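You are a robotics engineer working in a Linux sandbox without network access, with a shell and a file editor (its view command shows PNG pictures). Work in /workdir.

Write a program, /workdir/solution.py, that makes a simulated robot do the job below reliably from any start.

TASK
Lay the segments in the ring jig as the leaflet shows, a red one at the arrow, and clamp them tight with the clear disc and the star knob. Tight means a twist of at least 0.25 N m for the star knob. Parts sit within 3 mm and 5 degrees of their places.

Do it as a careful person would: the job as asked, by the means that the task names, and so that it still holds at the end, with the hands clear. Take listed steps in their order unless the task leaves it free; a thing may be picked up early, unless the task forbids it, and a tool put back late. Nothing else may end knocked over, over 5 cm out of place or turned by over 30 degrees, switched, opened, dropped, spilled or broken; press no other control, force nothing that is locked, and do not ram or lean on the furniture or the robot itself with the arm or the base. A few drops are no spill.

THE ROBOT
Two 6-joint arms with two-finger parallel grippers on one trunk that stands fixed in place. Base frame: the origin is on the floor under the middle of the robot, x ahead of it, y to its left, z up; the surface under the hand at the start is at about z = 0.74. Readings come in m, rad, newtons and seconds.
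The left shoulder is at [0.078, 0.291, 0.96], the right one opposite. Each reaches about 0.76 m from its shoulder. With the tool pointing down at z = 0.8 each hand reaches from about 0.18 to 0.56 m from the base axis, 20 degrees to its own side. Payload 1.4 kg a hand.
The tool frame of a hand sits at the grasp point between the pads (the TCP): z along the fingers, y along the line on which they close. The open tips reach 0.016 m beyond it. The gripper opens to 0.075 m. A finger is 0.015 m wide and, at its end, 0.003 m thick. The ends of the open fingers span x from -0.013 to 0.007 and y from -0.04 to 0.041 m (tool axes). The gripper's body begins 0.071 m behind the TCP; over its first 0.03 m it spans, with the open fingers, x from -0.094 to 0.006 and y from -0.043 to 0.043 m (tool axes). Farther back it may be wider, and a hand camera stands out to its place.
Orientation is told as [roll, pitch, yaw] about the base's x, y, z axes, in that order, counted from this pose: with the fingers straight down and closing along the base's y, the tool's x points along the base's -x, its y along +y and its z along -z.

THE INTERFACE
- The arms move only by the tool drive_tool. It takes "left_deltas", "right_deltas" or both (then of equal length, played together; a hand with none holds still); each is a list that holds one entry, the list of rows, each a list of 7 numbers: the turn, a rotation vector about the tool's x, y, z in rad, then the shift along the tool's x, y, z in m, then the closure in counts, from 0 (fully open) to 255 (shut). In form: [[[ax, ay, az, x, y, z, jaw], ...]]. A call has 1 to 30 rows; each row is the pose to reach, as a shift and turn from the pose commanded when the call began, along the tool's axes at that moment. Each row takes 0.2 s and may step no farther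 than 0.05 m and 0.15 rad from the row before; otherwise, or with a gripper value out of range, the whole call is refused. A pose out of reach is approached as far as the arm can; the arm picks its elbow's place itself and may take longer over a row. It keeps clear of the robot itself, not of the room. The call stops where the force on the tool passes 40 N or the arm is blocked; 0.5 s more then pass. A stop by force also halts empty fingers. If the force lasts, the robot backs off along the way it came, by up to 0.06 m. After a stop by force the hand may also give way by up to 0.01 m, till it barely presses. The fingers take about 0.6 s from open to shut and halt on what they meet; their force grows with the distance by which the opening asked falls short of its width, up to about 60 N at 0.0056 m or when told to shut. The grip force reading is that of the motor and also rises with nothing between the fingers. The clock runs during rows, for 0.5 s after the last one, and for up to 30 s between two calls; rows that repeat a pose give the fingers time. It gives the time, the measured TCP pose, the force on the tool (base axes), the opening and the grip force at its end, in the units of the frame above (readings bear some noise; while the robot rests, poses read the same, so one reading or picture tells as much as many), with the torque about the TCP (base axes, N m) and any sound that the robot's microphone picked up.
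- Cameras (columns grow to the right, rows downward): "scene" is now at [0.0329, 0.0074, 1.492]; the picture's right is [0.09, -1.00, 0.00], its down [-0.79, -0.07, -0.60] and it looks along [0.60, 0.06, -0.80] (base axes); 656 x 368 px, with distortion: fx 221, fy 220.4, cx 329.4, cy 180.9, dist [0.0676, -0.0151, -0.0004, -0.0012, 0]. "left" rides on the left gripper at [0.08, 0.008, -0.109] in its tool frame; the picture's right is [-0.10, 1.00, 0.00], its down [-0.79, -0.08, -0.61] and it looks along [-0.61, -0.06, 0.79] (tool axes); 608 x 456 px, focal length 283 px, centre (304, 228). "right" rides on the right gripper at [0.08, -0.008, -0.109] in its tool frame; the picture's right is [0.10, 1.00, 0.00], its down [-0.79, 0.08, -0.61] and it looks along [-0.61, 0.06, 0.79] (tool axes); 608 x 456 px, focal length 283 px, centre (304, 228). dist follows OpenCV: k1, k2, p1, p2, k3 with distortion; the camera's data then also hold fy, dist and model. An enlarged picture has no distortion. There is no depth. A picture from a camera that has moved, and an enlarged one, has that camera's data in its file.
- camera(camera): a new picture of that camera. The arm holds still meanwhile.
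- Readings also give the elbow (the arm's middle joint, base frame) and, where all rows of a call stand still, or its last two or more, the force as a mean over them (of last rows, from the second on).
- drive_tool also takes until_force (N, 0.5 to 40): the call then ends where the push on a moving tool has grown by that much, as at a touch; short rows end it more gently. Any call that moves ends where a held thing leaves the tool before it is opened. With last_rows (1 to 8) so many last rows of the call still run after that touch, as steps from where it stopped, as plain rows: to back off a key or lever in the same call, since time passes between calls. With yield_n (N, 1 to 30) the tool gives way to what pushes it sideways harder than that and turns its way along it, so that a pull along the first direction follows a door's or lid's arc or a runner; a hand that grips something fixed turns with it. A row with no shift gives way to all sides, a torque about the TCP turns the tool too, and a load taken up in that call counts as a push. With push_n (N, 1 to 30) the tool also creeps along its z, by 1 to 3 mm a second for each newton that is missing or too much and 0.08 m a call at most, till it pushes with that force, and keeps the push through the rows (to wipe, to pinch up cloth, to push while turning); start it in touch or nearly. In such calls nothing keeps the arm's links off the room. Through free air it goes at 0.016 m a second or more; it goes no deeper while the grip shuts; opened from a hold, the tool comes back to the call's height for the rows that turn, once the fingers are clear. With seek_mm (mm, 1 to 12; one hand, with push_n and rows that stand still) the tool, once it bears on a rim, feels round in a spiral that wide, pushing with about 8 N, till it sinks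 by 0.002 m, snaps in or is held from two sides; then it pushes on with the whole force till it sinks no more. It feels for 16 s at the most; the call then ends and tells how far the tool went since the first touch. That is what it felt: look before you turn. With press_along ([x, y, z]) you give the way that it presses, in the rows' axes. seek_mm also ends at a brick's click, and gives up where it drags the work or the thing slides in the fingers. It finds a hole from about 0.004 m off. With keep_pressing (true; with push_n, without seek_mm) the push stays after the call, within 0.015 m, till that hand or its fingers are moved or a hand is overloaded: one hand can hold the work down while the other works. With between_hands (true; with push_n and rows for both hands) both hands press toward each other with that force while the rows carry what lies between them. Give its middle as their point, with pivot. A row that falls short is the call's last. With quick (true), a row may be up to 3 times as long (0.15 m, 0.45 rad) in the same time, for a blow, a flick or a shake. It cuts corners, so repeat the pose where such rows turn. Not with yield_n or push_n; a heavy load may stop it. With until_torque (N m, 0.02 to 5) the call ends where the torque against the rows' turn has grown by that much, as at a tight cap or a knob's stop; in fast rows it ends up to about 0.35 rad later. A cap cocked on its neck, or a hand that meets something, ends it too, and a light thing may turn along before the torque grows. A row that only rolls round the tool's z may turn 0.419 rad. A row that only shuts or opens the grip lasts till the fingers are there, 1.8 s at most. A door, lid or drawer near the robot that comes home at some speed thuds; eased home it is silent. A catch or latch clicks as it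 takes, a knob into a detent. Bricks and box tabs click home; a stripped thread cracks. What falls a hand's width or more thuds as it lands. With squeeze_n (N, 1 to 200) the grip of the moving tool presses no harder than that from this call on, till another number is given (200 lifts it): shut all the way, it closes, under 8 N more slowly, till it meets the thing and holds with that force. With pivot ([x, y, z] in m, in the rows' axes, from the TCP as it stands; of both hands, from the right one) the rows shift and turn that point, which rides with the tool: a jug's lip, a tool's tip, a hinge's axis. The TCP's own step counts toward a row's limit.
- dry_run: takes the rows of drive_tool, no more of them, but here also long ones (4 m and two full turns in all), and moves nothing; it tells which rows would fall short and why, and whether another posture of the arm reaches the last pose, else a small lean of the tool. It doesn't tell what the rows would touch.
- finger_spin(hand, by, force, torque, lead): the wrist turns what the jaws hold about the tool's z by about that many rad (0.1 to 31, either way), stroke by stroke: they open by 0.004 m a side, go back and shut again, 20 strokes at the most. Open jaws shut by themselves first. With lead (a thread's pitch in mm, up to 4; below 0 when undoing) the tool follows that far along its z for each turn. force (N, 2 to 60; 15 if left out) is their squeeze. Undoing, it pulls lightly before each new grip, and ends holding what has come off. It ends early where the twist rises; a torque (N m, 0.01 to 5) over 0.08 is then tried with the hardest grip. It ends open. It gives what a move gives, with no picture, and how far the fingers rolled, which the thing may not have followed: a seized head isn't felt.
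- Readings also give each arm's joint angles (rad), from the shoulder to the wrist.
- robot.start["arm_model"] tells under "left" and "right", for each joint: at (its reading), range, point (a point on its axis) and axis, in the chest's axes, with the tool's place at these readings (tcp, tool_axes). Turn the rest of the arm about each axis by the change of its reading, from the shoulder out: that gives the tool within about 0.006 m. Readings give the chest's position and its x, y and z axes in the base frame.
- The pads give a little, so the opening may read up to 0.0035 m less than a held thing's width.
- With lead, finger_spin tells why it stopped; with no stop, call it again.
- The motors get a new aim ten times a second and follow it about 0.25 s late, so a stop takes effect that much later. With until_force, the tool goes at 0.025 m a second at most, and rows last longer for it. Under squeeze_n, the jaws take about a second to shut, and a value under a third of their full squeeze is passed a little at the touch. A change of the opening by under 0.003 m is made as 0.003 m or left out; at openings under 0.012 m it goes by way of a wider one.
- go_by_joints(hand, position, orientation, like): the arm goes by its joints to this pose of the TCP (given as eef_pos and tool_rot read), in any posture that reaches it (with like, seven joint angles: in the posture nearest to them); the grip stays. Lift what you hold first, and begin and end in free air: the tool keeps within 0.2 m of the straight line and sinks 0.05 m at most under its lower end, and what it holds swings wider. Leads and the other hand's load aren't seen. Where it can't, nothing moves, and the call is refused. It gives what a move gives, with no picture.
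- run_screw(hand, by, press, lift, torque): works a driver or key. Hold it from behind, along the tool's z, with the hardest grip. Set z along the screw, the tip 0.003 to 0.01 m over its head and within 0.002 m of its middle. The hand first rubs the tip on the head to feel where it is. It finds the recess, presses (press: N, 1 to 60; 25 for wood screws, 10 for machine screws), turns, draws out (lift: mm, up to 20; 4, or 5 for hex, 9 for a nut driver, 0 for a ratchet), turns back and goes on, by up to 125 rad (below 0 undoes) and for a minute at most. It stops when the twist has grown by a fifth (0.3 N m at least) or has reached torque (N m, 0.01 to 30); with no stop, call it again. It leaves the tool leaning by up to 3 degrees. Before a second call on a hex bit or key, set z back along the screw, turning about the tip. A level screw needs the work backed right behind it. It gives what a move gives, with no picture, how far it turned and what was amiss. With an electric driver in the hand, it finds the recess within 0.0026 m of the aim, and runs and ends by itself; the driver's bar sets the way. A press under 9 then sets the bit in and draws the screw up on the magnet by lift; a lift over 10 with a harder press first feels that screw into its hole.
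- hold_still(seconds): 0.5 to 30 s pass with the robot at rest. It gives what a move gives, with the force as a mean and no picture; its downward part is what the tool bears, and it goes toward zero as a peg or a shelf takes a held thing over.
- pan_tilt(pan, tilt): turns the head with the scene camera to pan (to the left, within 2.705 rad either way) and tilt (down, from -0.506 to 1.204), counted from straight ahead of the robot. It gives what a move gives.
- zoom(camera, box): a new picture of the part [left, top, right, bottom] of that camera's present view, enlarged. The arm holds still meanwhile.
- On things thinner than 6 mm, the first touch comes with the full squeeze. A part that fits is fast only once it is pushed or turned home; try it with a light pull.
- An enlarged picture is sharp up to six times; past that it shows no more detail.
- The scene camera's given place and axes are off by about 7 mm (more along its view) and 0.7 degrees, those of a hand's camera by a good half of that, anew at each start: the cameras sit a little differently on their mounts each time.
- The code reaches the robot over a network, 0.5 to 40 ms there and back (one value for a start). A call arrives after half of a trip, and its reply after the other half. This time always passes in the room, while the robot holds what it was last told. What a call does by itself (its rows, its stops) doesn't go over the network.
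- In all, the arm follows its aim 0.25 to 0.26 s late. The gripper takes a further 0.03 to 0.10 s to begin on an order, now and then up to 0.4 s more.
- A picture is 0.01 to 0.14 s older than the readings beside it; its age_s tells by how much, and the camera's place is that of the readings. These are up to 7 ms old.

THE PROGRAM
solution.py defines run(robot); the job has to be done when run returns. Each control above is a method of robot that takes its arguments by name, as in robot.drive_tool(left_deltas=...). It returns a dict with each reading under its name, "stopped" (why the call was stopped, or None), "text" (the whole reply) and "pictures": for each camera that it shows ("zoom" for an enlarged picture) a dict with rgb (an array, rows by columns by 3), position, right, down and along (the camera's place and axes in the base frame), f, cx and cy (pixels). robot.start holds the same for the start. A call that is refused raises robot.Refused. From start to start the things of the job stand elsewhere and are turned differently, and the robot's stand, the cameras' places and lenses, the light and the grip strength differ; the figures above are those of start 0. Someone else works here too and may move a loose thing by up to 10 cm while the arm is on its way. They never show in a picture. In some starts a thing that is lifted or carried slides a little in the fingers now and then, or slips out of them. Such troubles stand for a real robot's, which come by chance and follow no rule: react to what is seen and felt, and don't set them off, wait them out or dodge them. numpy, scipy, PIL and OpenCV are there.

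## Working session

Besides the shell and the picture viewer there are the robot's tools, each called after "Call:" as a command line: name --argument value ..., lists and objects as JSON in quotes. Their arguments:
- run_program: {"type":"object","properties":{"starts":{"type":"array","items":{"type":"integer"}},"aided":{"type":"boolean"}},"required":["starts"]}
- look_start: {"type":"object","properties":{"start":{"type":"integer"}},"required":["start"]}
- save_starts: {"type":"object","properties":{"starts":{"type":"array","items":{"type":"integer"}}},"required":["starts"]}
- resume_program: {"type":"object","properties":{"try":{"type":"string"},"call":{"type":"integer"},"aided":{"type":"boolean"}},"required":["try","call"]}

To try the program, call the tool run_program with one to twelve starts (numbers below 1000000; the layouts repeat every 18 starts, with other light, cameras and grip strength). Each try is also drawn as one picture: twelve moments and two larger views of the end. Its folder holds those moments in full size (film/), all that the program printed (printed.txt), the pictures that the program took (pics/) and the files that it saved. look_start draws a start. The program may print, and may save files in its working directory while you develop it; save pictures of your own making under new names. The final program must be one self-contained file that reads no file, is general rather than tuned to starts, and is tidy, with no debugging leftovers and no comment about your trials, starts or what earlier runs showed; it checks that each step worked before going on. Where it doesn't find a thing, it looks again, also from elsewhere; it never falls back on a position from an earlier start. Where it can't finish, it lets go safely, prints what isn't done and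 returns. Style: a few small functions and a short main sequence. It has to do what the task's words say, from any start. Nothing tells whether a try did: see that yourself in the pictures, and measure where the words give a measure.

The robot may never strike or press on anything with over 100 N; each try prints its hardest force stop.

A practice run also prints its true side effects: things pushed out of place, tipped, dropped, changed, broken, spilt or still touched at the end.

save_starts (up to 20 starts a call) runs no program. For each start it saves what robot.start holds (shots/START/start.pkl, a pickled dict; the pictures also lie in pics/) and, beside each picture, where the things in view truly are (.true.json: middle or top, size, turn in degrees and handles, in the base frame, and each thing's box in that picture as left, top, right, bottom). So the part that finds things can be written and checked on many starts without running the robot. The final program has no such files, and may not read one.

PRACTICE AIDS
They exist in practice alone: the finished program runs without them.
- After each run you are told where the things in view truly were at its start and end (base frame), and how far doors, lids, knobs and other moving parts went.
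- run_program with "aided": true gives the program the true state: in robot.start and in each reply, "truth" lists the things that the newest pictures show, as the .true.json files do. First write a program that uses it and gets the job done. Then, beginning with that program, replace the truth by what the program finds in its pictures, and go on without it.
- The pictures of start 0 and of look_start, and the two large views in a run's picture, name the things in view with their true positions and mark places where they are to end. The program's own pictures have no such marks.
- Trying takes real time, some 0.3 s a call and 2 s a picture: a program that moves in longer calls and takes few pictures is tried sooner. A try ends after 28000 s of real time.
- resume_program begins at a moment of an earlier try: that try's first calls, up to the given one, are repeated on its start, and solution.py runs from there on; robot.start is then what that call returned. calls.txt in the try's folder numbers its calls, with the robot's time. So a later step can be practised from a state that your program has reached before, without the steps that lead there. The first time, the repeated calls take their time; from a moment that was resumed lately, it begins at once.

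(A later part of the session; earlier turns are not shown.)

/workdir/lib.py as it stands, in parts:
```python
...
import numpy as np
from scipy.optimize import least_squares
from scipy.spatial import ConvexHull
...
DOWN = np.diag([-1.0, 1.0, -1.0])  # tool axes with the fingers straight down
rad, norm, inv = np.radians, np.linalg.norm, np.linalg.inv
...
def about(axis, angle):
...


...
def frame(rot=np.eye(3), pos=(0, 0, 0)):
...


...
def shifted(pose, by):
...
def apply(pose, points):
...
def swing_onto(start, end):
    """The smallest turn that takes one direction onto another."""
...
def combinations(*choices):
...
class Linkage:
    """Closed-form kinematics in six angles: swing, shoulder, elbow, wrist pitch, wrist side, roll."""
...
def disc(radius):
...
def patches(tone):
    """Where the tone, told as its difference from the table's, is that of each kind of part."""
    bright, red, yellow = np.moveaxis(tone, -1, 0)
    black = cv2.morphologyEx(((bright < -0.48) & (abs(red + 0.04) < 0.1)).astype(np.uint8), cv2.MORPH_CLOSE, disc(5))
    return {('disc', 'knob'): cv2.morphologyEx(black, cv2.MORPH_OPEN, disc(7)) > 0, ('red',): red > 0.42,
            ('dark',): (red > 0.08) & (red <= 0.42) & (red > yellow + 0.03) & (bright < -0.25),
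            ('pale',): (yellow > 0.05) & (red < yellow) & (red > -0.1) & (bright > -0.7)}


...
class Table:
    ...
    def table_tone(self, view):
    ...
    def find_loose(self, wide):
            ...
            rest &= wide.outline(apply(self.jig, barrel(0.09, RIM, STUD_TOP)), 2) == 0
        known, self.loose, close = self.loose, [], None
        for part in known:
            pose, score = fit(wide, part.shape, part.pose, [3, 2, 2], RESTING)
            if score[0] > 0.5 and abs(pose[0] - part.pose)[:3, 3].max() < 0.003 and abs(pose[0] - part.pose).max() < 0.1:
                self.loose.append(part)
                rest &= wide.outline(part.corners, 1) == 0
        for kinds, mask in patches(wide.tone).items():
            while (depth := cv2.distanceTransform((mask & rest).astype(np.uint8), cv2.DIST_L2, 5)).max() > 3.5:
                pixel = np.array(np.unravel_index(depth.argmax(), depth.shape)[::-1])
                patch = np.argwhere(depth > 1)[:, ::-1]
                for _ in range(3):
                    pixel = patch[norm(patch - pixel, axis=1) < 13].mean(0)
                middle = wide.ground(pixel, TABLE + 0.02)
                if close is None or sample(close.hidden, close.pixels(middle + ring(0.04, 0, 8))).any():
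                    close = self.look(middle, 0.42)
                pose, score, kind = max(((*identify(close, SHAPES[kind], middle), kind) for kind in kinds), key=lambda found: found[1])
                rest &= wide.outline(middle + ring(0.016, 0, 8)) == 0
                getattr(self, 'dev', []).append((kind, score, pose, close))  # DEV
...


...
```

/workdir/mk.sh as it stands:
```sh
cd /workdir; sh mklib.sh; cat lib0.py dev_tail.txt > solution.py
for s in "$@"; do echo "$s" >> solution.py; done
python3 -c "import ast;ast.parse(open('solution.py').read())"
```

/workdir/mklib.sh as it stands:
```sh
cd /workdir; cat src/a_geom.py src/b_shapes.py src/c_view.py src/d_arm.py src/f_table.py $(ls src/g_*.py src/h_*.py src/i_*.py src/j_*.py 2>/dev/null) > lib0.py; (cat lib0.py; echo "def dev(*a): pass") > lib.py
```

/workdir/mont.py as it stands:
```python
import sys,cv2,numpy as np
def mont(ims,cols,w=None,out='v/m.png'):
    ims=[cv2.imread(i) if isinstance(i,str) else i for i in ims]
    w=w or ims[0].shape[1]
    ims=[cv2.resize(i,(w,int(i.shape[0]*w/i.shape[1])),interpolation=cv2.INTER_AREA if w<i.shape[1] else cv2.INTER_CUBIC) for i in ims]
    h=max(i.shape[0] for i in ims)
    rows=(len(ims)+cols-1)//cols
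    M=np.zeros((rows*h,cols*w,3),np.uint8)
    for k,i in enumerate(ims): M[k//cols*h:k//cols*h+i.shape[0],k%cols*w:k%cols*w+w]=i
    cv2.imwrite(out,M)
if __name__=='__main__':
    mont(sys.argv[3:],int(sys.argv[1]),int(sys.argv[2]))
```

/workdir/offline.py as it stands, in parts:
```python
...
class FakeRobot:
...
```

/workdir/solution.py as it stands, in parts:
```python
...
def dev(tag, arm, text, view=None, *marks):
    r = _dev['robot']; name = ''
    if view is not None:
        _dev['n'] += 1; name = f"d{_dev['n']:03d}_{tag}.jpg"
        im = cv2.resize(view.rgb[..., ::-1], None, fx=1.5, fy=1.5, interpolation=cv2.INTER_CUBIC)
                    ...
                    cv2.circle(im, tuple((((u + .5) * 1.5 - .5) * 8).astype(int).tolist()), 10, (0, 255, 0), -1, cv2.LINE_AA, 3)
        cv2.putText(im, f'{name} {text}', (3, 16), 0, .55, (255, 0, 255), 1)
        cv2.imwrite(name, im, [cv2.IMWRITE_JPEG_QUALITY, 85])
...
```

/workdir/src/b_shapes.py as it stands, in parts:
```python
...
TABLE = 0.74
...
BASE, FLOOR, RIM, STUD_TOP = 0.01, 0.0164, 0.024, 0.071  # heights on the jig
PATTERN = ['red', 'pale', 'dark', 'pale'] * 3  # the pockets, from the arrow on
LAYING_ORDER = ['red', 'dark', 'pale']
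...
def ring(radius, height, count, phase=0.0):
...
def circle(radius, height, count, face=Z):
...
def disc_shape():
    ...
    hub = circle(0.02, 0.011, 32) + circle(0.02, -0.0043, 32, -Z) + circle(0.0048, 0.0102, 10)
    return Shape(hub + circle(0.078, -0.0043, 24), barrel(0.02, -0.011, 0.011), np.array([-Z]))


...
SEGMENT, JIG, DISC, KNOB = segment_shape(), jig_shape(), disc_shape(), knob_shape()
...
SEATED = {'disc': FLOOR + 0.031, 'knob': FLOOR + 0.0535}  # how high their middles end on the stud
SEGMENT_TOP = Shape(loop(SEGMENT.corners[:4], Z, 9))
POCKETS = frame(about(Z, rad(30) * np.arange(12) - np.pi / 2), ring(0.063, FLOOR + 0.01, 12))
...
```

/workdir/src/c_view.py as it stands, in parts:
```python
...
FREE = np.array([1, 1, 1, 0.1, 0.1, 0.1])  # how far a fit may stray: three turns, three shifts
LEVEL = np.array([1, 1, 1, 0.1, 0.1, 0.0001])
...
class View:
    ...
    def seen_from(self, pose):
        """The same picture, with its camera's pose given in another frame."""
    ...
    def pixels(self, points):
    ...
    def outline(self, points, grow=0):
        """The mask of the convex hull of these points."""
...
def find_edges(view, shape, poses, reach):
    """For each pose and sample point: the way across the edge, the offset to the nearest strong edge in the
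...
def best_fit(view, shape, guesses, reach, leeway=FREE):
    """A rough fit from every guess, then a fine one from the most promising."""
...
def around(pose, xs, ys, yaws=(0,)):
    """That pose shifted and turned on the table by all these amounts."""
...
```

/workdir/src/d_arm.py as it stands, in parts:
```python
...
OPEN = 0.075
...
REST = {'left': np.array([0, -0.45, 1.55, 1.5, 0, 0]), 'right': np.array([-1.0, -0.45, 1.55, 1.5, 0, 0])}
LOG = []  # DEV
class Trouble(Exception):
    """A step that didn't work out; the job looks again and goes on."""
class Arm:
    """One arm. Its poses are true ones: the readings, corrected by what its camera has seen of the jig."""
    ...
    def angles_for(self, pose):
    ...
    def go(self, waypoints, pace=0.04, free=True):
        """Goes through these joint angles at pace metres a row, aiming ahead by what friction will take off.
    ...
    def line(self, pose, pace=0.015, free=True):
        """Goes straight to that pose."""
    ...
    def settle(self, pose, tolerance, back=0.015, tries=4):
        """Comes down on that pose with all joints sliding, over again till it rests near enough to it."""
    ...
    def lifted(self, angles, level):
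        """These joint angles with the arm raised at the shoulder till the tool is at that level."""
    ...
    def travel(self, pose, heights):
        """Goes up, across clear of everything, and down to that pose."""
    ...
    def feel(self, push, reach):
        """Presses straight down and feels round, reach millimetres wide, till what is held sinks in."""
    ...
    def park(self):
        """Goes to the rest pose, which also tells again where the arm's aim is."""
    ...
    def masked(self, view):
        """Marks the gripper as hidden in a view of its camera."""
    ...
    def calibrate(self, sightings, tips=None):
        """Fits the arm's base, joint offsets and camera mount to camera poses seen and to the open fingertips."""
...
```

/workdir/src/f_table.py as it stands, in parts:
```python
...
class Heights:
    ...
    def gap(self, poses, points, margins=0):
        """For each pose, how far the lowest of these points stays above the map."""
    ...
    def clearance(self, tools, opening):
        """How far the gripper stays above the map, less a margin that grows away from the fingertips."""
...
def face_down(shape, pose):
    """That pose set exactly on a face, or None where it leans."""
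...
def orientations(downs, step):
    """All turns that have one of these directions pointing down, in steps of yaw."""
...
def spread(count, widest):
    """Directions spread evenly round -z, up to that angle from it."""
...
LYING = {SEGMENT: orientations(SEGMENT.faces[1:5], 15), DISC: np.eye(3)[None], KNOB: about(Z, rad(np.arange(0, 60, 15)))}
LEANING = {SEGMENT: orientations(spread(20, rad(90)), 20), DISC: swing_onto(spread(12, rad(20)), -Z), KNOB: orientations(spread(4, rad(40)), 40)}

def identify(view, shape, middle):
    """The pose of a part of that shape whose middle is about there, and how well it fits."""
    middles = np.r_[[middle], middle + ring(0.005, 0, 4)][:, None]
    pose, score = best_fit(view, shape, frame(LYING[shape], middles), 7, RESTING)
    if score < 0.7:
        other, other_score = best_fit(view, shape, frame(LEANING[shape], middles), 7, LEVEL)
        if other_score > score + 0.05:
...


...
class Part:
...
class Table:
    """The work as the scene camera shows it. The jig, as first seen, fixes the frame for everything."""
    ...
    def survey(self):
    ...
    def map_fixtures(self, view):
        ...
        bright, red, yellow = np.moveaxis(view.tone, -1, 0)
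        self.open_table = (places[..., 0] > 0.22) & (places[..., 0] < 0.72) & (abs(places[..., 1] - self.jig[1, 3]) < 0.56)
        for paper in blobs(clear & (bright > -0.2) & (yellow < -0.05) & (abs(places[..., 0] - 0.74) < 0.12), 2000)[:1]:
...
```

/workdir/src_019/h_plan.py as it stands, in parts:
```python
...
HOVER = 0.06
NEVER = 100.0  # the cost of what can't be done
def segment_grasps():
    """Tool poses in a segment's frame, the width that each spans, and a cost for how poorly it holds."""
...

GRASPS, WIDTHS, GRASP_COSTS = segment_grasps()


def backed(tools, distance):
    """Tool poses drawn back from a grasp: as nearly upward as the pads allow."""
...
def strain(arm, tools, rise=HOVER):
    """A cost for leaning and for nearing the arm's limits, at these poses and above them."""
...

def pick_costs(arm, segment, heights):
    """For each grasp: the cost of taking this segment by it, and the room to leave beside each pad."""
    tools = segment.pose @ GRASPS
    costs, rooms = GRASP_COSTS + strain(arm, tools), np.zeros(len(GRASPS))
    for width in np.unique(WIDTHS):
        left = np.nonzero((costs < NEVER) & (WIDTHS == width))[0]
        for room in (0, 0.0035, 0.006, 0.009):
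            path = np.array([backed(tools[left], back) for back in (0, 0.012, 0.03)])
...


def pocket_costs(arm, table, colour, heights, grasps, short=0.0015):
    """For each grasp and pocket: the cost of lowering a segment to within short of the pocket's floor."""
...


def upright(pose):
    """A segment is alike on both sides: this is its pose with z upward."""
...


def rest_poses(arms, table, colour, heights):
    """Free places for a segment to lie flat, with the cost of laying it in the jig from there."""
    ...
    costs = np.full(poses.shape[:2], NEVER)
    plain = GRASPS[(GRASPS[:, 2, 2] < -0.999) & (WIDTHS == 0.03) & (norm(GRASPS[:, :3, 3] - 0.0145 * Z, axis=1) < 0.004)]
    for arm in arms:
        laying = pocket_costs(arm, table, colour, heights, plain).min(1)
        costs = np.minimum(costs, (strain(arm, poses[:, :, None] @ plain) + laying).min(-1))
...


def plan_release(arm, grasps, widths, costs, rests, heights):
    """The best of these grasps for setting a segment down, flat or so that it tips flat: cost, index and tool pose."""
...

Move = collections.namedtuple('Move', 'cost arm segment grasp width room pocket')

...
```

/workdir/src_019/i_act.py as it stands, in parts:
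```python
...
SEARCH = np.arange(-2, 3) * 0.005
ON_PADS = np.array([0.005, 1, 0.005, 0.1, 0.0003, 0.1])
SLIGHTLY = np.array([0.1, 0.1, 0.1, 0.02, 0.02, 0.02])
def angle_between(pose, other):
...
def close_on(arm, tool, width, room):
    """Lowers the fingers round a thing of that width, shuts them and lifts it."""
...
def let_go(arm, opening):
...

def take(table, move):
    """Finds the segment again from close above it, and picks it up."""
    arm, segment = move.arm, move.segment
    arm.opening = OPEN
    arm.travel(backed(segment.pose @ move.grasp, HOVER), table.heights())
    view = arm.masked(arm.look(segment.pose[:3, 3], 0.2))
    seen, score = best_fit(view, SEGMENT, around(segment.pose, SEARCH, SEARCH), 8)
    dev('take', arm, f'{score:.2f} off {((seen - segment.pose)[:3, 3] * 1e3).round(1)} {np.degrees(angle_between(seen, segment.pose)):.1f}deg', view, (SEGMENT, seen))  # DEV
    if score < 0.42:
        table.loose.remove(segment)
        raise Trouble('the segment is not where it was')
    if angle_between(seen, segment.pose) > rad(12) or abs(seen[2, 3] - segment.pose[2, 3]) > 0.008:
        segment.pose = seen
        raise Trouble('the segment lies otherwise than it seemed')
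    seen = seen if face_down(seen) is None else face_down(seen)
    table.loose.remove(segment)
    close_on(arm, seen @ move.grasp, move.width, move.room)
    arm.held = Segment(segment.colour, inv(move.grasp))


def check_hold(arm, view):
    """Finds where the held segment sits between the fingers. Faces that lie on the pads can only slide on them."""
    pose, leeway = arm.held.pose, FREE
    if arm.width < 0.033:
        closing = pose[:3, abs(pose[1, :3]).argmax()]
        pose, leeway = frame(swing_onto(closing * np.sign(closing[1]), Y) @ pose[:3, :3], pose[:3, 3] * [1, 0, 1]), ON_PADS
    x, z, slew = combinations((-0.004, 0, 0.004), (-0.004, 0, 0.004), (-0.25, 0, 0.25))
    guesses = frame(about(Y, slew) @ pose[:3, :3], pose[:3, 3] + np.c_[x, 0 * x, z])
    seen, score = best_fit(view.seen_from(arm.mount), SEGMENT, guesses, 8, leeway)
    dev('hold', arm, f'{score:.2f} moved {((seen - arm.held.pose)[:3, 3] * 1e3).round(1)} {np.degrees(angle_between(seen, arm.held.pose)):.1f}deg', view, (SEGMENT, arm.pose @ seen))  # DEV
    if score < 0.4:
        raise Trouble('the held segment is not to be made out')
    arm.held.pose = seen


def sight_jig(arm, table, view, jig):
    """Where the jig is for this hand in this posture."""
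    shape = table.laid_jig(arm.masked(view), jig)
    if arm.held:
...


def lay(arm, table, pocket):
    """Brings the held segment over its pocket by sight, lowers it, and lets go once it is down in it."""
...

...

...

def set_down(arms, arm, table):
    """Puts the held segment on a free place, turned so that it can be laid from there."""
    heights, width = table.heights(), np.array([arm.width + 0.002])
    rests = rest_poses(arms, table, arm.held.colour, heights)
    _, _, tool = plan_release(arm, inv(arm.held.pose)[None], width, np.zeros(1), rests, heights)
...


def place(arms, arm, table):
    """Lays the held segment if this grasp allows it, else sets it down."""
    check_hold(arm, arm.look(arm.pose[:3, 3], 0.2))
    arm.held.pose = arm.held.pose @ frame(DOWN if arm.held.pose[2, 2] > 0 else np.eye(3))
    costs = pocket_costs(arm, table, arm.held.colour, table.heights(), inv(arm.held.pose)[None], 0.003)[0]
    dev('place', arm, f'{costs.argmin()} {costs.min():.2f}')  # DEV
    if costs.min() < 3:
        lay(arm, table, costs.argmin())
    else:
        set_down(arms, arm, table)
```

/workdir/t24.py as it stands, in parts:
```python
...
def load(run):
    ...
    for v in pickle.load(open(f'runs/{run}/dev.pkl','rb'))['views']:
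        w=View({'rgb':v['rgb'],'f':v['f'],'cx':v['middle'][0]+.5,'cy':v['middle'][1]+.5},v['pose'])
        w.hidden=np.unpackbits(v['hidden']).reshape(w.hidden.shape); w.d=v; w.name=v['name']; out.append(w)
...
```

View /workdir/v/m.png

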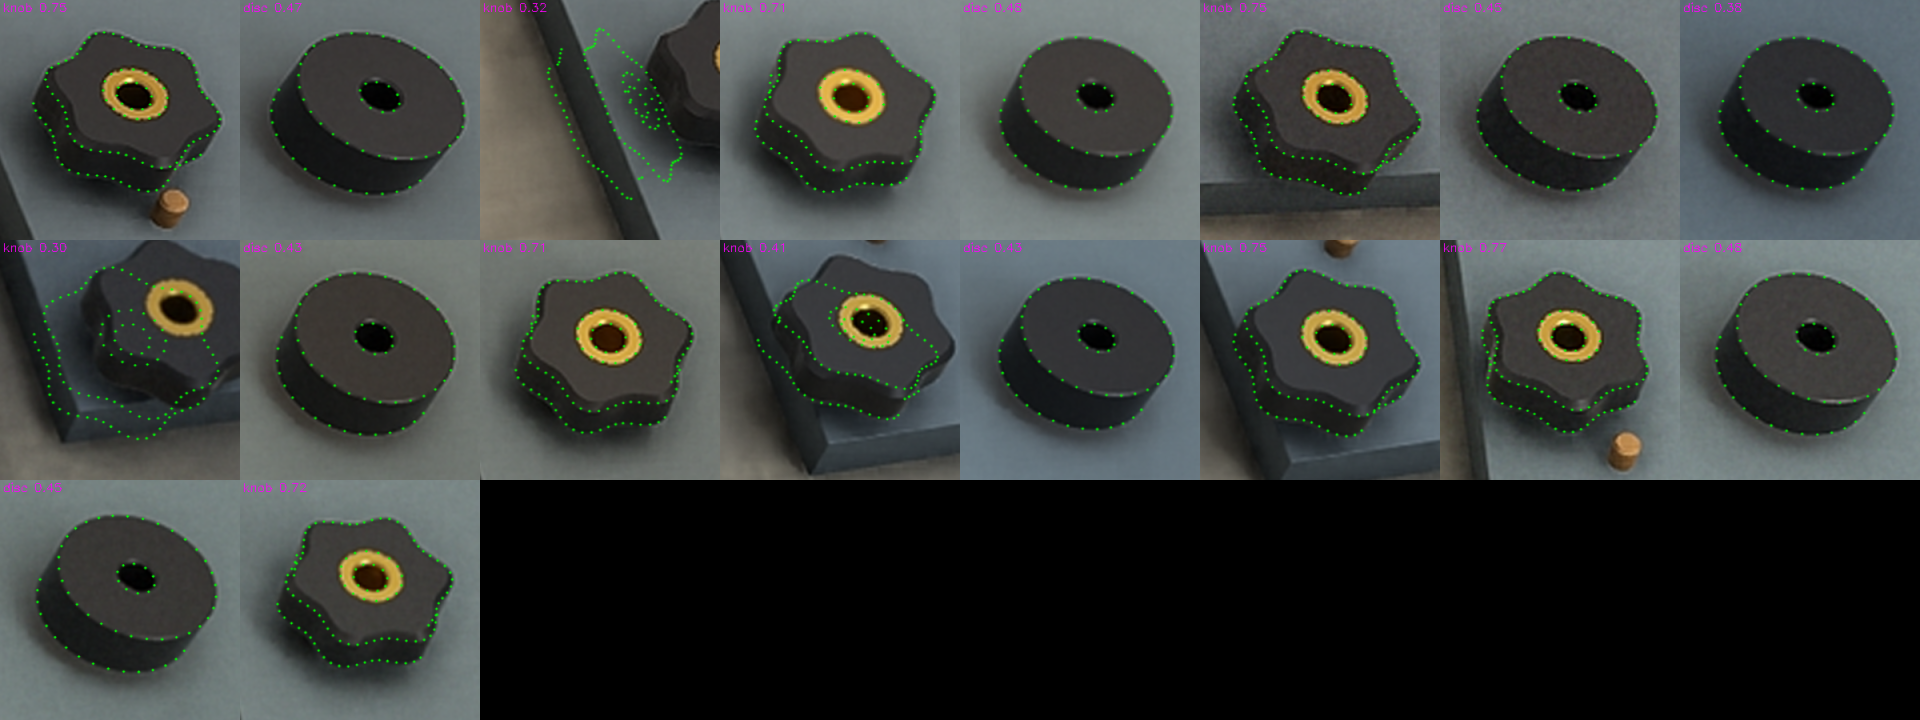

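```bash
cd /workdir; python3 - <<'E'
import re
def sub(f,a,b,n=1):
    s=open(f).read(); assert s.count(a)==n,(f,a,s.count(a)); open(f,'w').write(s.replace(a,b))
sub('src/b_shapes.py',"circle(0.078, -0.0043, 24)","circle(0.078, -0.0043, 160)[::8]")
f='src/f_table.py'
sub(f,'''    middles = np.r_[[middle], middle + ring(0.005, 0, 4)][:, None]
''','''    strays = ring(0.005, 0, 4) if shape is SEGMENT else np.r_[ring(0.008, 0, 6), ring(0.016, 0, 12)]
    middles = np.r_[[middle], middle + strays][:, None]
''')
sub(f,"frame(LEANING[shape], middles), 7, LEVEL)","frame(LEANING[shape], middles[:7]), 7, LEVEL)")
sub(f,"KNOB: orientations(spread(4, rad(40)), 40)}","KNOB: swing_onto(spread(24, rad(50)), -Z)}")
sub(f,"    if score < 0.7:\n","    if score < 0.68:\n")

f='src/h_plan.py'
sub(f,'''GRASPS, WIDTHS, GRASP_COSTS = segment_grasps()
''','''def round_grasps(width, step, depth, lean_cost):
    """The same for a part that is taken from above across its middle, with the fingertips that far below it."""
    yaw, lean = combinations(rad(np.arange(30, 390, step)), rad(np.arange(-30, 31, 7.5)))
    poses = frame(about(Z, yaw + np.pi / 2) @ about(Y, lean) @ DOWN, (0.004 * abs(lean) - depth)[:, None] * Z + 0.004 * Z) @ frame(pos=-0.012 * Z)
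    return poses, np.full(len(poses), width), lean_cost * abs(lean)


GRASPS = {SEGMENT: segment_grasps(), DISC: round_grasps(0.04, 15, 0.0005, 1), KNOB: round_grasps(0.04, 30, 0.003, 10)}
''')
sub(f,'''def pick_costs(arm, segment, heights):
    """For each grasp: the cost of taking this segment by it, and the room to leave beside each pad."""
    tools = segment.pose @ GRASPS
    costs, rooms = GRASP_COSTS + strain(arm, tools), np.zeros(len(GRASPS))
    for width in np.unique(WIDTHS):
        left = np.nonzero((costs < NEVER) & (WIDTHS == width))[0]
''','''def pick_costs(arm, part, heights):
    """For each grasp: the cost of taking this part by it, and the room to leave beside each pad."""
    grasps, widths, costs = GRASPS[part.shape]
    tools = part.pose @ grasps
    costs, rooms = costs + strain(arm, tools), np.zeros(len(grasps))
    for width in np.unique(widths):
        left = np.nonzero((costs < NEVER) & (widths == width))[0]
''')
sub(f,"    plain = GRASPS[(GRASPS[:, 2, 2] < -0.999) & (WIDTHS == 0.03) & (norm(GRASPS[:, :3, 3] - 0.0145 * Z, axis=1) < 0.004)]\n",
"    plain = frame(about(Z, rad([0, 180])) @ DOWN, 0.0145 * Z)\n")
s=open(f).read()
a=s.index("Move = collections")
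s=s[:a]+'''Move = collections.namedtuple('Move', 'cost arm part grasp width room')


def plan_move(arms, table, parts, whim):
    """The best way to lay one of these parts at once, or else to set one down so that it can be laid next."""
    picks, moves = [], []
    for part in parts:
        part.pose = upright(part.pose)
        heights = table.heights(without=part)
        for arm in arms:
            costs, rooms = pick_costs(arm, part, heights)
            able = np.nonzero(costs < NEVER)[0]
            if len(able):
                grasps, widths, _ = (each[able] for each in GRASPS[part.shape])
                picks.append((arm, part, heights, grasps, widths, costs[able] + whim * np.random.rand(len(able)), rooms[able]))
    for arm, part, heights, grasps, widths, costs, rooms in picks:
        totals = costs + seat_costs(arm, table, part.kind, heights, grasps).min(1)
        i = totals.argmin()
        moves.append(Move(totals[i], arm, part, grasps[i], widths[i], rooms[i]))
    if min([move.cost for move in moves], default=NEVER) > 2.5:
        for arm, part, heights, grasps, widths, costs, rooms in picks:
            if part.shape is SEGMENT:
                cost, i, _ = plan_release(arm, grasps, widths, costs, rest_poses(arms, table, part.kind, heights), heights)
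                if cost < NEVER:
                    moves.append(Move(cost + 1.5, arm, part, grasps[i], widths[i], rooms[i]))
    return min((move for move in moves if move.cost < NEVER), key=lambda move: move.cost, default=None)
'''
a=s.index("def pocket_costs"); b=s.index("def upright")
s=s[:a]+'''def seats(kind):
    """The poses, in the jig's frame, in which a part of that kind may end."""
    if kind in SEATED:
        return frame(about(Z, rad(np.arange(0, 360, 10))), SEATED[kind] * Z)
    return POCKETS[np.array(PATTERN) == kind]


def seat_costs(arm, table, kind, heights, grasps, short=0.0015):
    """For each grasp and seat: the cost of lowering a part to within short of the seat."""
    poses = table.jig @ seats(kind)
    tools = shifted(poses, short * Z) @ grasps[:, None]
    if kind in SEATED:
        return strain(arm, tools)
    costs = strain(arm, tools, 0.03) + 2 * (1 - abs(grasps[:, None, 2, 2]))
    costs[abs(grasps[:, 1, 1]) < 0.95] = NEVER
    costs[:, heights.gap(poses, SEGMENT_TOP.points * 0.8) < 0.005] = NEVER
    open_to = costs < NEVER
    room = np.minimum(*(heights.clearance(tools[open_to], opening) for opening in (0.030, 0.038)))
    costs[open_to] += NEVER * (room < 0)
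    return costs


'''+s[b:]
s=s.replace("laying = pocket_costs(arm, table, colour,","laying = seat_costs(arm, table, colour,")
open(f,'w').write(s)

f='src/i_act.py'
s=open(f).read()
a=s.index("def take(table"); b=s.index("def sight_jig")
s=s[:a]+'''def take(table, move):
    """Finds the part again from close above it, and picks it up."""
    arm, part = move.arm, move.part
    arm.opening = OPEN
    arm.travel(backed(part.pose @ move.grasp, HOVER), table.heights())
    view = arm.masked(arm.look(part.pose[:3, 3], 0.2))
    seen, score = best_fit(view, part.shape, around(part.pose, SEARCH, SEARCH), 8, FREE if part.shape is SEGMENT else SLIGHTLY)
    dev('take', arm, f'{score:.2f} off {((seen - part.pose)[:3, 3] * 1e3).round(1)} {np.degrees(angle_between(seen, part.pose)):.1f}deg', view, (part.shape, seen))  # DEV
    if score < 0.42:
        table.loose.remove(part)
        raise Trouble('the part is not where it was')
    if angle_between(seen, part.pose) > rad(12) or abs(seen[2, 3] - part.pose[2, 3]) > 0.008:
        part.pose = seen
        raise Trouble('the part lies otherwise than it seemed')
    seen = seen if face_down(part.shape, seen) is None else face_down(part.shape, seen)
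    table.loose.remove(part)
    close_on(arm, seen @ move.grasp, move.width, move.room)
    arm.held = Part(part.kind, inv(move.grasp))


def check_hold(arm, view):
    """Finds where the held part sits between the fingers. Faces that lie on the pads can only slide on them."""
    pose, leeway = arm.held.pose, FREE
    if arm.width < 0.033:
        closing = pose[:3, abs(pose[1, :3]).argmax()]
        pose = frame(swing_onto(closing * np.sign(closing[1]), Y) @ pose[:3, :3], pose[:3, 3])
    if arm.width < 0.033 or arm.held.shape is not SEGMENT:
        pose, leeway = shifted(pose, -pose[1, 3] * Y), ON_PADS + [0, 0, 0.3 * (arm.held.shape is KNOB), 0, 0, 0]
    x, z, slew = combinations((-0.004, 0, 0.004), (-0.004, 0, 0.004), (-0.25, 0, 0.25))
    guesses = frame(about(Y, slew) @ pose[:3, :3], pose[:3, 3] + np.c_[x, 0 * x, z])
    seen, score = best_fit(view.seen_from(arm.mount), arm.held.shape, guesses, 8, leeway)
    dev('hold', arm, f'{score:.2f} moved {((seen - arm.held.pose)[:3, 3] * 1e3).round(1)} {np.degrees(angle_between(seen, arm.held.pose)):.1f}deg', view, (arm.held.shape, arm.pose @ seen))  # DEV
    if score < 0.4:
        raise Trouble('the held part is not to be made out')
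    arm.held.pose = seen


'''+s[b:]
a=s.index("def lay(arm"); b=s.index("def set_down")
s=s[:a]+'''def insert(arm, table, seat, entry):
    """Brings the held part over its seat by sight and lowers it; entry is how far above the seat it begins to go in."""
    def tool_at(height):
        return jig @ shifted(seat, height * Z) @ inv(arm.held.pose)

    def miss():
        return (inv(jig) @ arm.pose @ arm.held.pose - seat)[:3, 3]

    def look(free=True):
        view = arm.look(arm.pose[:3, 3], 0.2)
        if free:
            check_hold(arm, view)
        return sight_jig(arm, table, view, jig)

    jig = table.jig
    arm.travel(tool_at(entry + 0.024), table.heights())
    jig = look()
    arm.settle(tool_at(entry + 0.0045), 0.001)
    jig = look()
    dev('above', arm, f'{(miss() * 1e3).round(1)}')  # DEV
    if norm(miss()[:2]) > 0.0014:
        arm.settle(tool_at(entry + 0.0045), 0.001)
    for height in sorted({max(entry - 0.01, 0), 0}, reverse=True):
        arm.line(tool_at(height - 0.002), 0.005, free=False)
        dev('down', arm, f'{(miss() * 1e3).round(1)}')  # DEV
        jig = look(free=False)
        dev('seen', arm, f'{(miss() * 1e3).round(1)}')  # DEV
        if miss()[2] > height + 0.003:
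            arm.feel(10, 4)
            dev('felt', arm, f'{(miss() * 1e3).round(1)} {arm.reply["stopped"]} {arm.reply["text"][-200:]!r}')  # DEV
            jig = look(free=False)
            dev('seen', arm, f'{(miss() * 1e3).round(1)}')  # DEV
        if miss()[2] > height + 0.0045:
            raise Trouble('the part does not go into its seat')


'''+s[b:]
s=s.replace("arm.held.colour","arm.held.kind")
a=s.index("def place(arms")
s=s[:a]+'''def place(arms, arm, table):
    """Lays the held part if this grasp allows it, else sets it down."""
    check_hold(arm, arm.look(arm.pose[:3, 3], 0.2))
    part = arm.held
    part.pose = part.pose @ frame(DOWN if part.pose[2, 2] > 0 else np.eye(3))
    costs = seat_costs(arm, table, part.kind, table.heights(), inv(part.pose)[None], 0.003)[0]
    seat = seats(part.kind)[costs.argmin()]
    dev('place', arm, f'{costs.argmin()} {costs.min():.2f}')  # DEV
    if costs.min() > 3:
        set_down(arms, arm, table)
    elif part.shape is SEGMENT:
        insert(arm, table, seat @ frame(pos=0.0005 * Y), RIM - FLOOR)
        let_go(arm, 0.038)
    elif part.shape is DISC:
        insert(arm, table, seat, STUD_TOP - FLOOR - 0.02)
        let_go(arm, 0.056)
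    else:
        raise NotImplementedError
'''
open(f,'w').write(s)
E
cat > src/j_main.py <<'E'


def withdraw(arms):
    for arm in arms:
        if abs(arm.aim - REST[arm.side]).max() > 0.001:
            arm.go([arm.angles_for(backed(arm.pose, 0.02)), arm.lifted(arm.angles, 0.92)])
            arm.park()


def next_kind(table):
    """The kind of part that the leaflet asks for next."""
    if table.topmost:
        return 'knob'
    missing = [colour for pocket, colour in enumerate(PATTERN) if pocket not in table.filled]
    return min(missing, key=LAYING_ORDER.index, default='disc')


def get_ready(robot):
    arms = [Arm(robot, side) for side in ('left', 'right')]
    for arm in arms:
        arm.park()
    table = Table(robot)
    table.survey()
    for arm in arms:
        calibrate(arm, table)
    return arms, table


def run(robot):
    arms, table = get_ready(robot)
    troubles = 0
    for _ in range(STEPS):
        try:
            withdraw(arms)
            dev_state(arms, table)  # DEV
            table.survey()
            dev('survey', None, f'filled {table.filled} loose {"".join(s.kind[0] if s.shape is SEGMENT else s.kind[0].upper() for s in table.loose)}')  # DEV
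            holding = [arm for arm in arms if arm.held]
            if not holding:
                move = plan_move(arms, table, [part for part in table.loose if part.kind == next_kind(table)], 0.3 * troubles)
                if move is None:
                    raise Trouble('no part can be taken')
                dev('move', move.arm, f'{move.part.kind} at {move.part.pose[:3, 3].round(3)} cost {move.cost:.1f} w {move.width} room {move.room}')  # DEV
                take(table, move)
                holding = [move.arm]
            place(arms, holding[0], table)
            troubles = 0
        except Trouble as trouble:
            troubles += 1
            print('TROUBLE', trouble)
            dev('TROUBLE', None, str(trouble))  # DEV
            if troubles > 3:
                break
    withdraw(arms)
E
cat > dev_tail.txt <<'E'


# ---- dev harness
import pickle, traceback, base64, zlib
STEPS = 40
KEEP = True
STATE = None
_dev = {'n': 0}
class Logged:
    def __init__(s, robot):
        s._r = robot; s.start = robot.start; s.Refused = robot.Refused; s.calls = 0; s.last = robot.start; s.truth = None; s.t = 0
    def __getattr__(s, name):
        f = getattr(s._r, name)
        def g(**k):
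            s.calls += 1; r = f(**k); s.last = r; s.t = r.get('t', s.t)
            if r.get('truth'): s.truth = r['truth']
            if r.get('stopped') or 'sound' in str(list(r)): print(f"[{s.calls} {s.t:.0f}s] REPLY {name} {r.get('stopped')} {[(k, r[k]) for k in r if 'sound' in k]}", file=_dev['file'], flush=True)
            return r
        return g
def dev_state(arms, table):
    plain = lambda o: {k: (v.kind, v.pose) if isinstance(v, Part) else [(p.kind, p.pose) for p in v] if k == 'loose' else vars(v) if k == 'link' else dict(v, rgb=v['rgb'].shape) if k == 'picture' else v
                       for k, v in vars(o).items() if k not in ('robot', 'reply', 'fixed', 'open_table')}
    _dev['states'][_dev['robot'].calls] = pickle.loads(pickle.dumps([plain(o) for o in (*arms, table)]))
    print(f"[{_dev['robot'].calls} {_dev['robot'].t:.0f}s] state", file=_dev['file'], flush=True)
_get_ready = get_ready
def get_ready(robot):
    if STATE is None:
        return _get_ready(robot)
    robot.calls, state = pickle.loads(zlib.decompress(base64.b64decode(STATE)))
    out = []
    for cls, d in zip((Arm, Arm, Table), state):
        o = cls.__new__(cls); o.__dict__.update(d); o.robot = robot; o.picture = dict(d['picture'], rgb=np.zeros(d['picture']['rgb'], np.uint8))
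        for k in ('held', 'topmost'):
            if d.get(k): setattr(o, k, Part(*d[k]))
        if cls is Arm: o.link = Linkage.__new__(Linkage); o.link.__dict__.update(d['link'])
        else: o.loose = [Part(*p) for p in d['loose']]
        out.append(o)
    return out[:2], out[2]
def dev(tag, arm, text, view=None, *marks):
    r = _dev['robot']; name = ''
    if view is not None:
        _dev['n'] += 1; name = f"d{_dev['n']:03d}_{tag}.jpg"
        im = cv2.resize(view.rgb[..., ::-1], None, fx=1.5, fy=1.5, interpolation=cv2.INTER_CUBIC)
        for shape, poses in marks:
            for p in np.reshape(poses, (-1, 4, 4)):
                seen = find_edges(view, shape, p[None], 2.5)[4]
                for u in view.pixels(apply(p, shape.points))[seen[0] > 0]:
                    cv2.circle(im, tuple((((u + .5) * 1.5 - .5) * 8).astype(int).tolist()), 10, (0, 255, 0), -1, cv2.LINE_AA, 3)
        cv2.putText(im, f'{name} {text}', (3, 16), 0, .55, (255, 0, 255), 1)
        cv2.imwrite(name, im, [cv2.IMWRITE_JPEG_QUALITY, 85])
        if KEEP: _dev['views'].append(dict(name=name, rgb=cv2.imencode('.png', view.rgb)[1], f=view.f, middle=view.middle, pose=view.pose, hidden=np.packbits(view.hidden), marks=[m[1] for m in marks], tool=arm.pose if arm else None, width=arm.width if arm else None, mount=arm.mount if arm else None, truth=r.truth))
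    print(f"[{r.calls} {r.t:.0f}s] {tag} {arm.side[0] if arm else ''} {text} {name}", file=_dev['file'], flush=True)
_run = run
def run(robot):
    np.set_printoptions(suppress=True, linewidth=200)
    _dev.update(robot=Logged(robot), file=open('dev.txt', 'w'), views=[], states={})
    try:
        _run(_dev['robot'])
    except Exception:
        print(traceback.format_exc()[-900:])
    pickle.dump({'LOG': LOG, 'views': _dev['views'], 'states': _dev['states']}, open('dev.pkl', 'wb'))
E
cat > state.py <<'E'
import pickle,sys,zlib,base64
st=pickle.load(open(f'runs/{sys.argv[1]}/dev.pkl','rb'))['states']; n=int(sys.argv[2])
print('STATE =',base64.b64encode(zlib.compress(pickle.dumps((n,st[n])))))
E
sed -i "s/w=View({'rgb':v\['rgb'\]/w=View({'rgb':v['rgb'] if v['rgb'].ndim==3 else cv2.imdecode(v['rgb'],1)/" t24.py
cat mklib.sh; sh mk.sh; time python3 t34.py; du -sh runs; df -h /workdir | tail -1
```

```text
cd /workdir; cat src/a_geom.py src/b_shapes.py src/c_view.py src/d_arm.py src/f_table.py $(ls src/g_*.py src/h_*.py src/i_*.py src/j_*.py 2>/dev/null) > lib0.py; (cat lib0.py; echo "def dev(*a): pass") > lib.py
19 KDrrrdddpppppp None [('knob', 0.75), ('disc', 0.7), ('knob', 0.41)] [ 3.61 -0.45  0.01] 0.0 [ 2.52 -0.23  0.51] 0.0 
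20 KDrrrdddpppppp None [('knob', 0.71), ('disc', 0.67)] [-1.39 -0.41  0.  ] 0.0 [-0.39 -0.57  0.51] 0.0 
21 KDrrrdddpppppp None [('knob', 0.75), ('disc', 0.7)] [ 0.56 -0.55  0.01] 0.0 [ 0.93 -0.69  0.51] 0.0 
24 Drrrdddpppppp None [('disc', 0.67), ('knob', 0.34)] [ 1.83 -0.24  0.  ] 0.0 
28 DKrrrdddpppppp None [('disc', 0.68), ('knob', 0.71)] [ 0.39 -0.65  0.01] 0.0 [ 1.03 -0.63  0.51] 0.0 
32 KDrrrdddpppppp None [('knob', 0.74), ('disc', 0.68)] [ 3.49 -0.01  0.01] 0.0 [ 1.68 -0.65  0.51] 0.0 
33 KDrrrdddpppppp None [('knob', 0.77), ('disc', 0.7)] [ 3.36 -0.88  0.01] 0.0 [ 2.49 -0.37  0.51] 0.0 
35 DKrrrdddpppppp None [('disc', 0.69), ('knob', 0.72)] [ 3.4  -0.76  0.01] 0.0 [ 2.38 -0.89  0.51] 0.0 
1.2G	runs
/dev/vda        252G  2.7G   79G   4% /
real	0m36.687s
user	0m37.701s
sys	0m1.688s
```

```bash
cd /workdir; cat > t35.py <<'E'
from offline import *
from mont import mont
np.set_printoptions(precision=2,suppress=True,linewidth=190)
ims=[]
for s in (19,20,21,24,28,32,33,35):
    d=pickle.load(open(f'runs/010_start{s}/data.pkl','rb')); r=FakeRobot(d)
    T=Table(r)
    wide=T.look(np.array([.46,T.jig[1,3],TABLE]),1.25); wide.tone-=T.table_tone(wide)
    tr=d['truth']; tr=tr['things'] if isinstance(tr,dict) else tr
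    j=[t for t in tr if t['name']=='ring jig'][0]; off=T.jig[:3,3]-[*j['centre'][:2],TABLE]
    t=[t for t in tr if 'knob' in t['name']][0]; u=wide.pixels(t['centre']+off).astype(int)
    b,red,y=np.moveaxis(wide.tone,-1,0)
    c=lambda a:cv2.resize(a[u[1]-30:u[1]+30,u[0]-30:u[0]+30],None,fx=4,fy=4,interpolation=cv2.INTER_NEAREST)
    g=lambda a:np.dstack([np.clip(a,0,255).astype(np.uint8)]*3)
    m0=(b<-.48)&(abs(red+.02)<.045)&(y>-.16)
    black = cv2.morphologyEx(m0.astype(np.uint8), cv2.MORPH_CLOSE, disc(5))
    m=cv2.morphologyEx(black, cv2.MORPH_OPEN, disc(7))
    ims.append(np.vstack([c(wide.rgb[...,::-1]),c(g(128+red*800)),c(g(200+y*600)),c(g(m0*100+m*155))]))
mont(ims,8,240)
E
python3 t35.py
```

```text
(no output)
```

View /workdir/v/m.png

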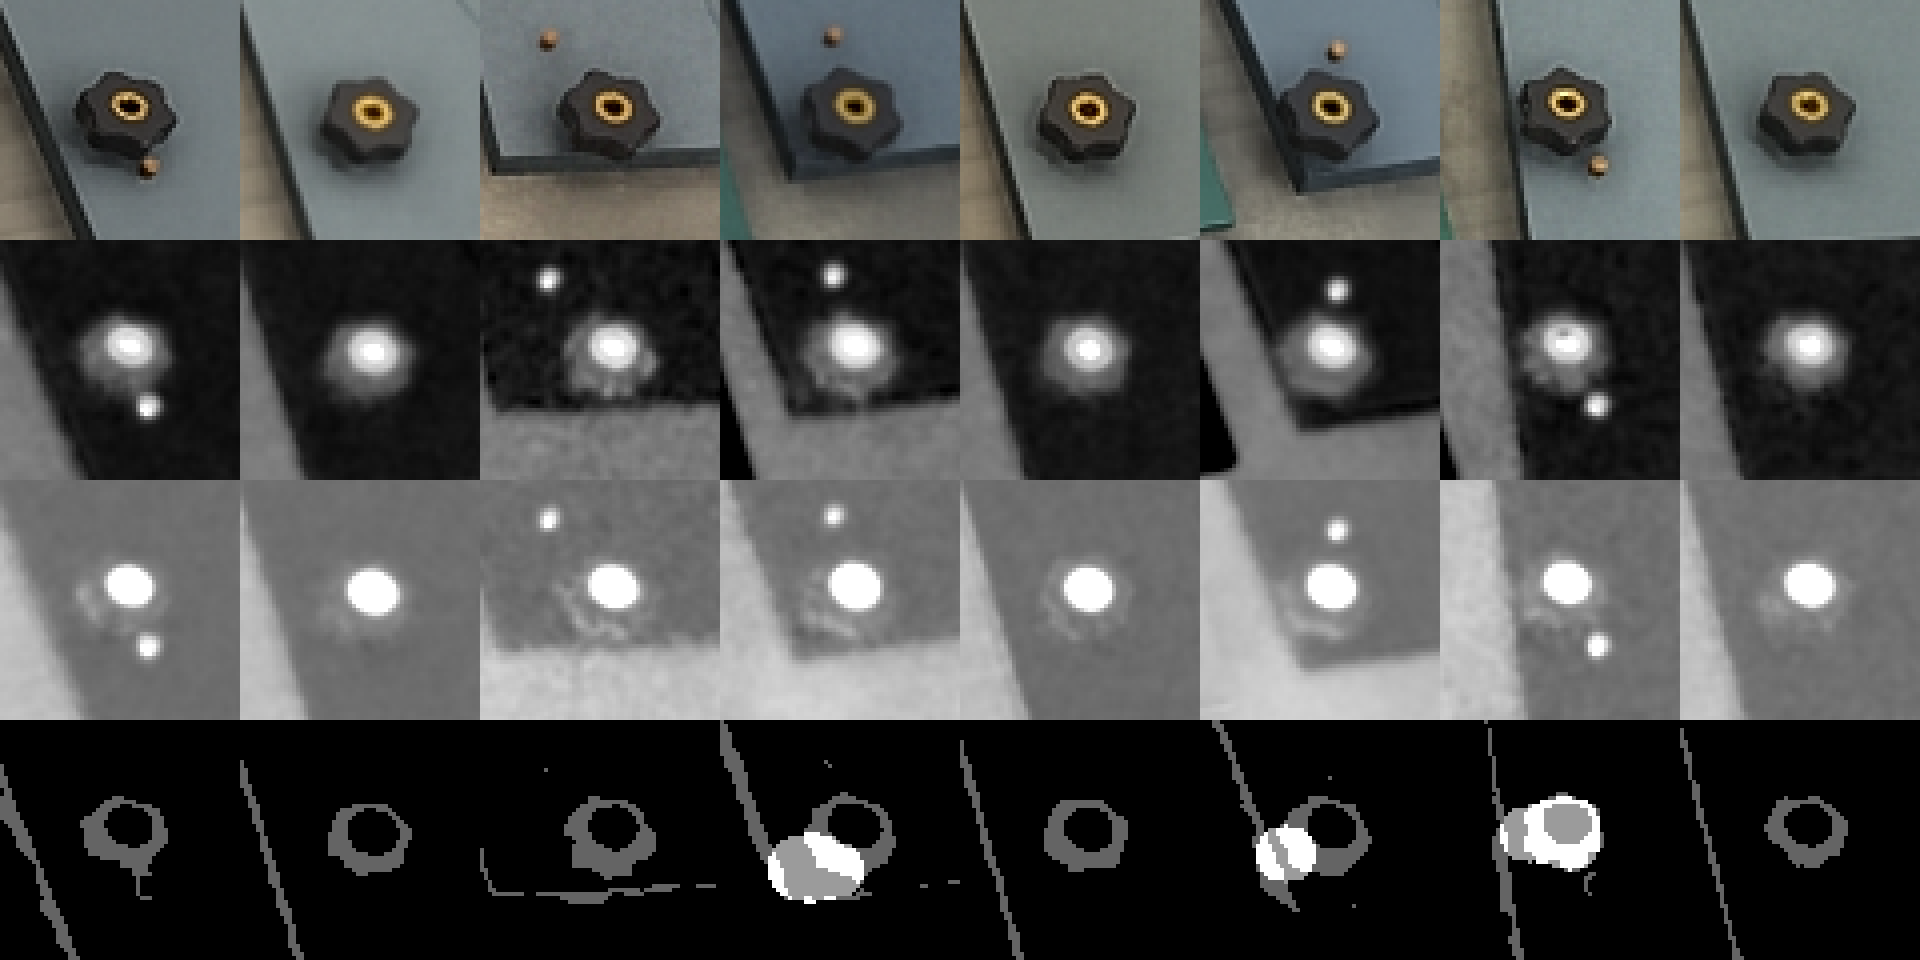

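```bash
cd /workdir; cat > ed.py <<'E'
def sub(f,a,b,n=1):
    f='src/'+f+'.py' if '/' not in f else f
    s=open(f).read(); assert s.count(a)==n,(f,a,s.count(a)); open(f,'w').write(s.replace(a,b))
def cut(f,a,b,new):
    f='src/'+f+'.py'
    s=open(f).read(); i=s.index(a); j=s.index(b,i) if b else len(s); open(f,'w').write(s[:i]+new+s[j:])
E
python3 - <<'E'
from ed import *
sub('f_table',"""    black = cv2.morphologyEx(((bright < -0.48) & (abs(red + 0.04) < 0.1)).astype(np.uint8), cv2.MORPH_CLOSE, disc(5))
    return {('disc', 'knob'): cv2.morphologyEx(black, cv2.MORPH_OPEN, disc(7)) > 0,""","""    black = binary_fill_holes(binary_closing((bright < -0.42) & (abs(red + 0.01) < 0.06), disc(2)))
    return {('disc', 'knob'): binary_opening(black, disc(7)),""")
sub('a_geom',"from scipy.optimize","from scipy.ndimage import binary_closing, binary_fill_holes, binary_opening\nfrom scipy.optimize")
sub('f_table',"""            while (depth := cv2.distanceTransform((mask & rest).astype(np.uint8), cv2.DIST_L2, 5)).max() > 3.5:
""","""            untried = mask.copy()
            while (depth := cv2.distanceTransform((untried & rest).astype(np.uint8), cv2.DIST_L2, 5)).max() > 3.5:
""")
sub('f_table',"                rest &= wide.outline(middle + ring(0.016, 0, 8)) == 0","                untried &= wide.outline(middle + ring(0.016, 0, 8)) == 0")
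E
sh mk.sh; python3 t34.py
```

```text
19 KDrrrdddpppppp None [('knob', 0.75), ('disc', 0.7)] [ 3.6  -0.45  0.02] 0.0 [ 2.52 -0.23  0.51] 0.0 
20 KDrrrdddpppppp None [('knob', 0.71), ('disc', 0.67)] [-1.4  -0.4   0.01] 0.0 [-0.39 -0.56  0.51] 0.0 
21 KDrrrdddpppppp None [('knob', 0.75), ('disc', 0.7)] [ 0.57 -0.55  0.01] 0.0 [ 0.93 -0.69  0.51] 0.0 
24 KDrrrdddpppppp None [('knob', 0.71), ('disc', 0.67)] [ 1.83 -0.24  0.01] 0.0 [ 1.49 -1.08  0.51] 0.0 
28 KDrrrdddpppppp None [('knob', 0.71), ('disc', 0.68)] [ 0.4  -0.65  0.01] 0.0 [ 1.03 -0.64  0.51] 0.0 
32 Krrrdddpppppp None [('knob', 0.74)] [ 1.7  -0.77  0.51] 0.0 
33 DKrrrdddpppppp None [('disc', 0.7), ('knob', 0.77)] [ 3.36 -0.88  0.01] 0.0 [ 2.49 -0.37  0.51] 0.0 
35 DKrrrdddpppppp None [('disc', 0.69), ('knob', 0.72)] [ 3.4  -0.75  0.01] 0.0 [ 2.38 -0.89  0.51] 0.0 
```

```bash
cd /workdir; sed -i "s/if 'knob' in t\['name'\]/if 'disc' in t['name']/; s/m0=.*/m0=(b<-.42)\&(abs(red+.01)<.06)/; s/black = .*/black=binary_fill_holes(binary_closing(m0,disc(2))).astype(np.uint8)/" t35.py; python3 t35.py
```

```text
(no output)
```

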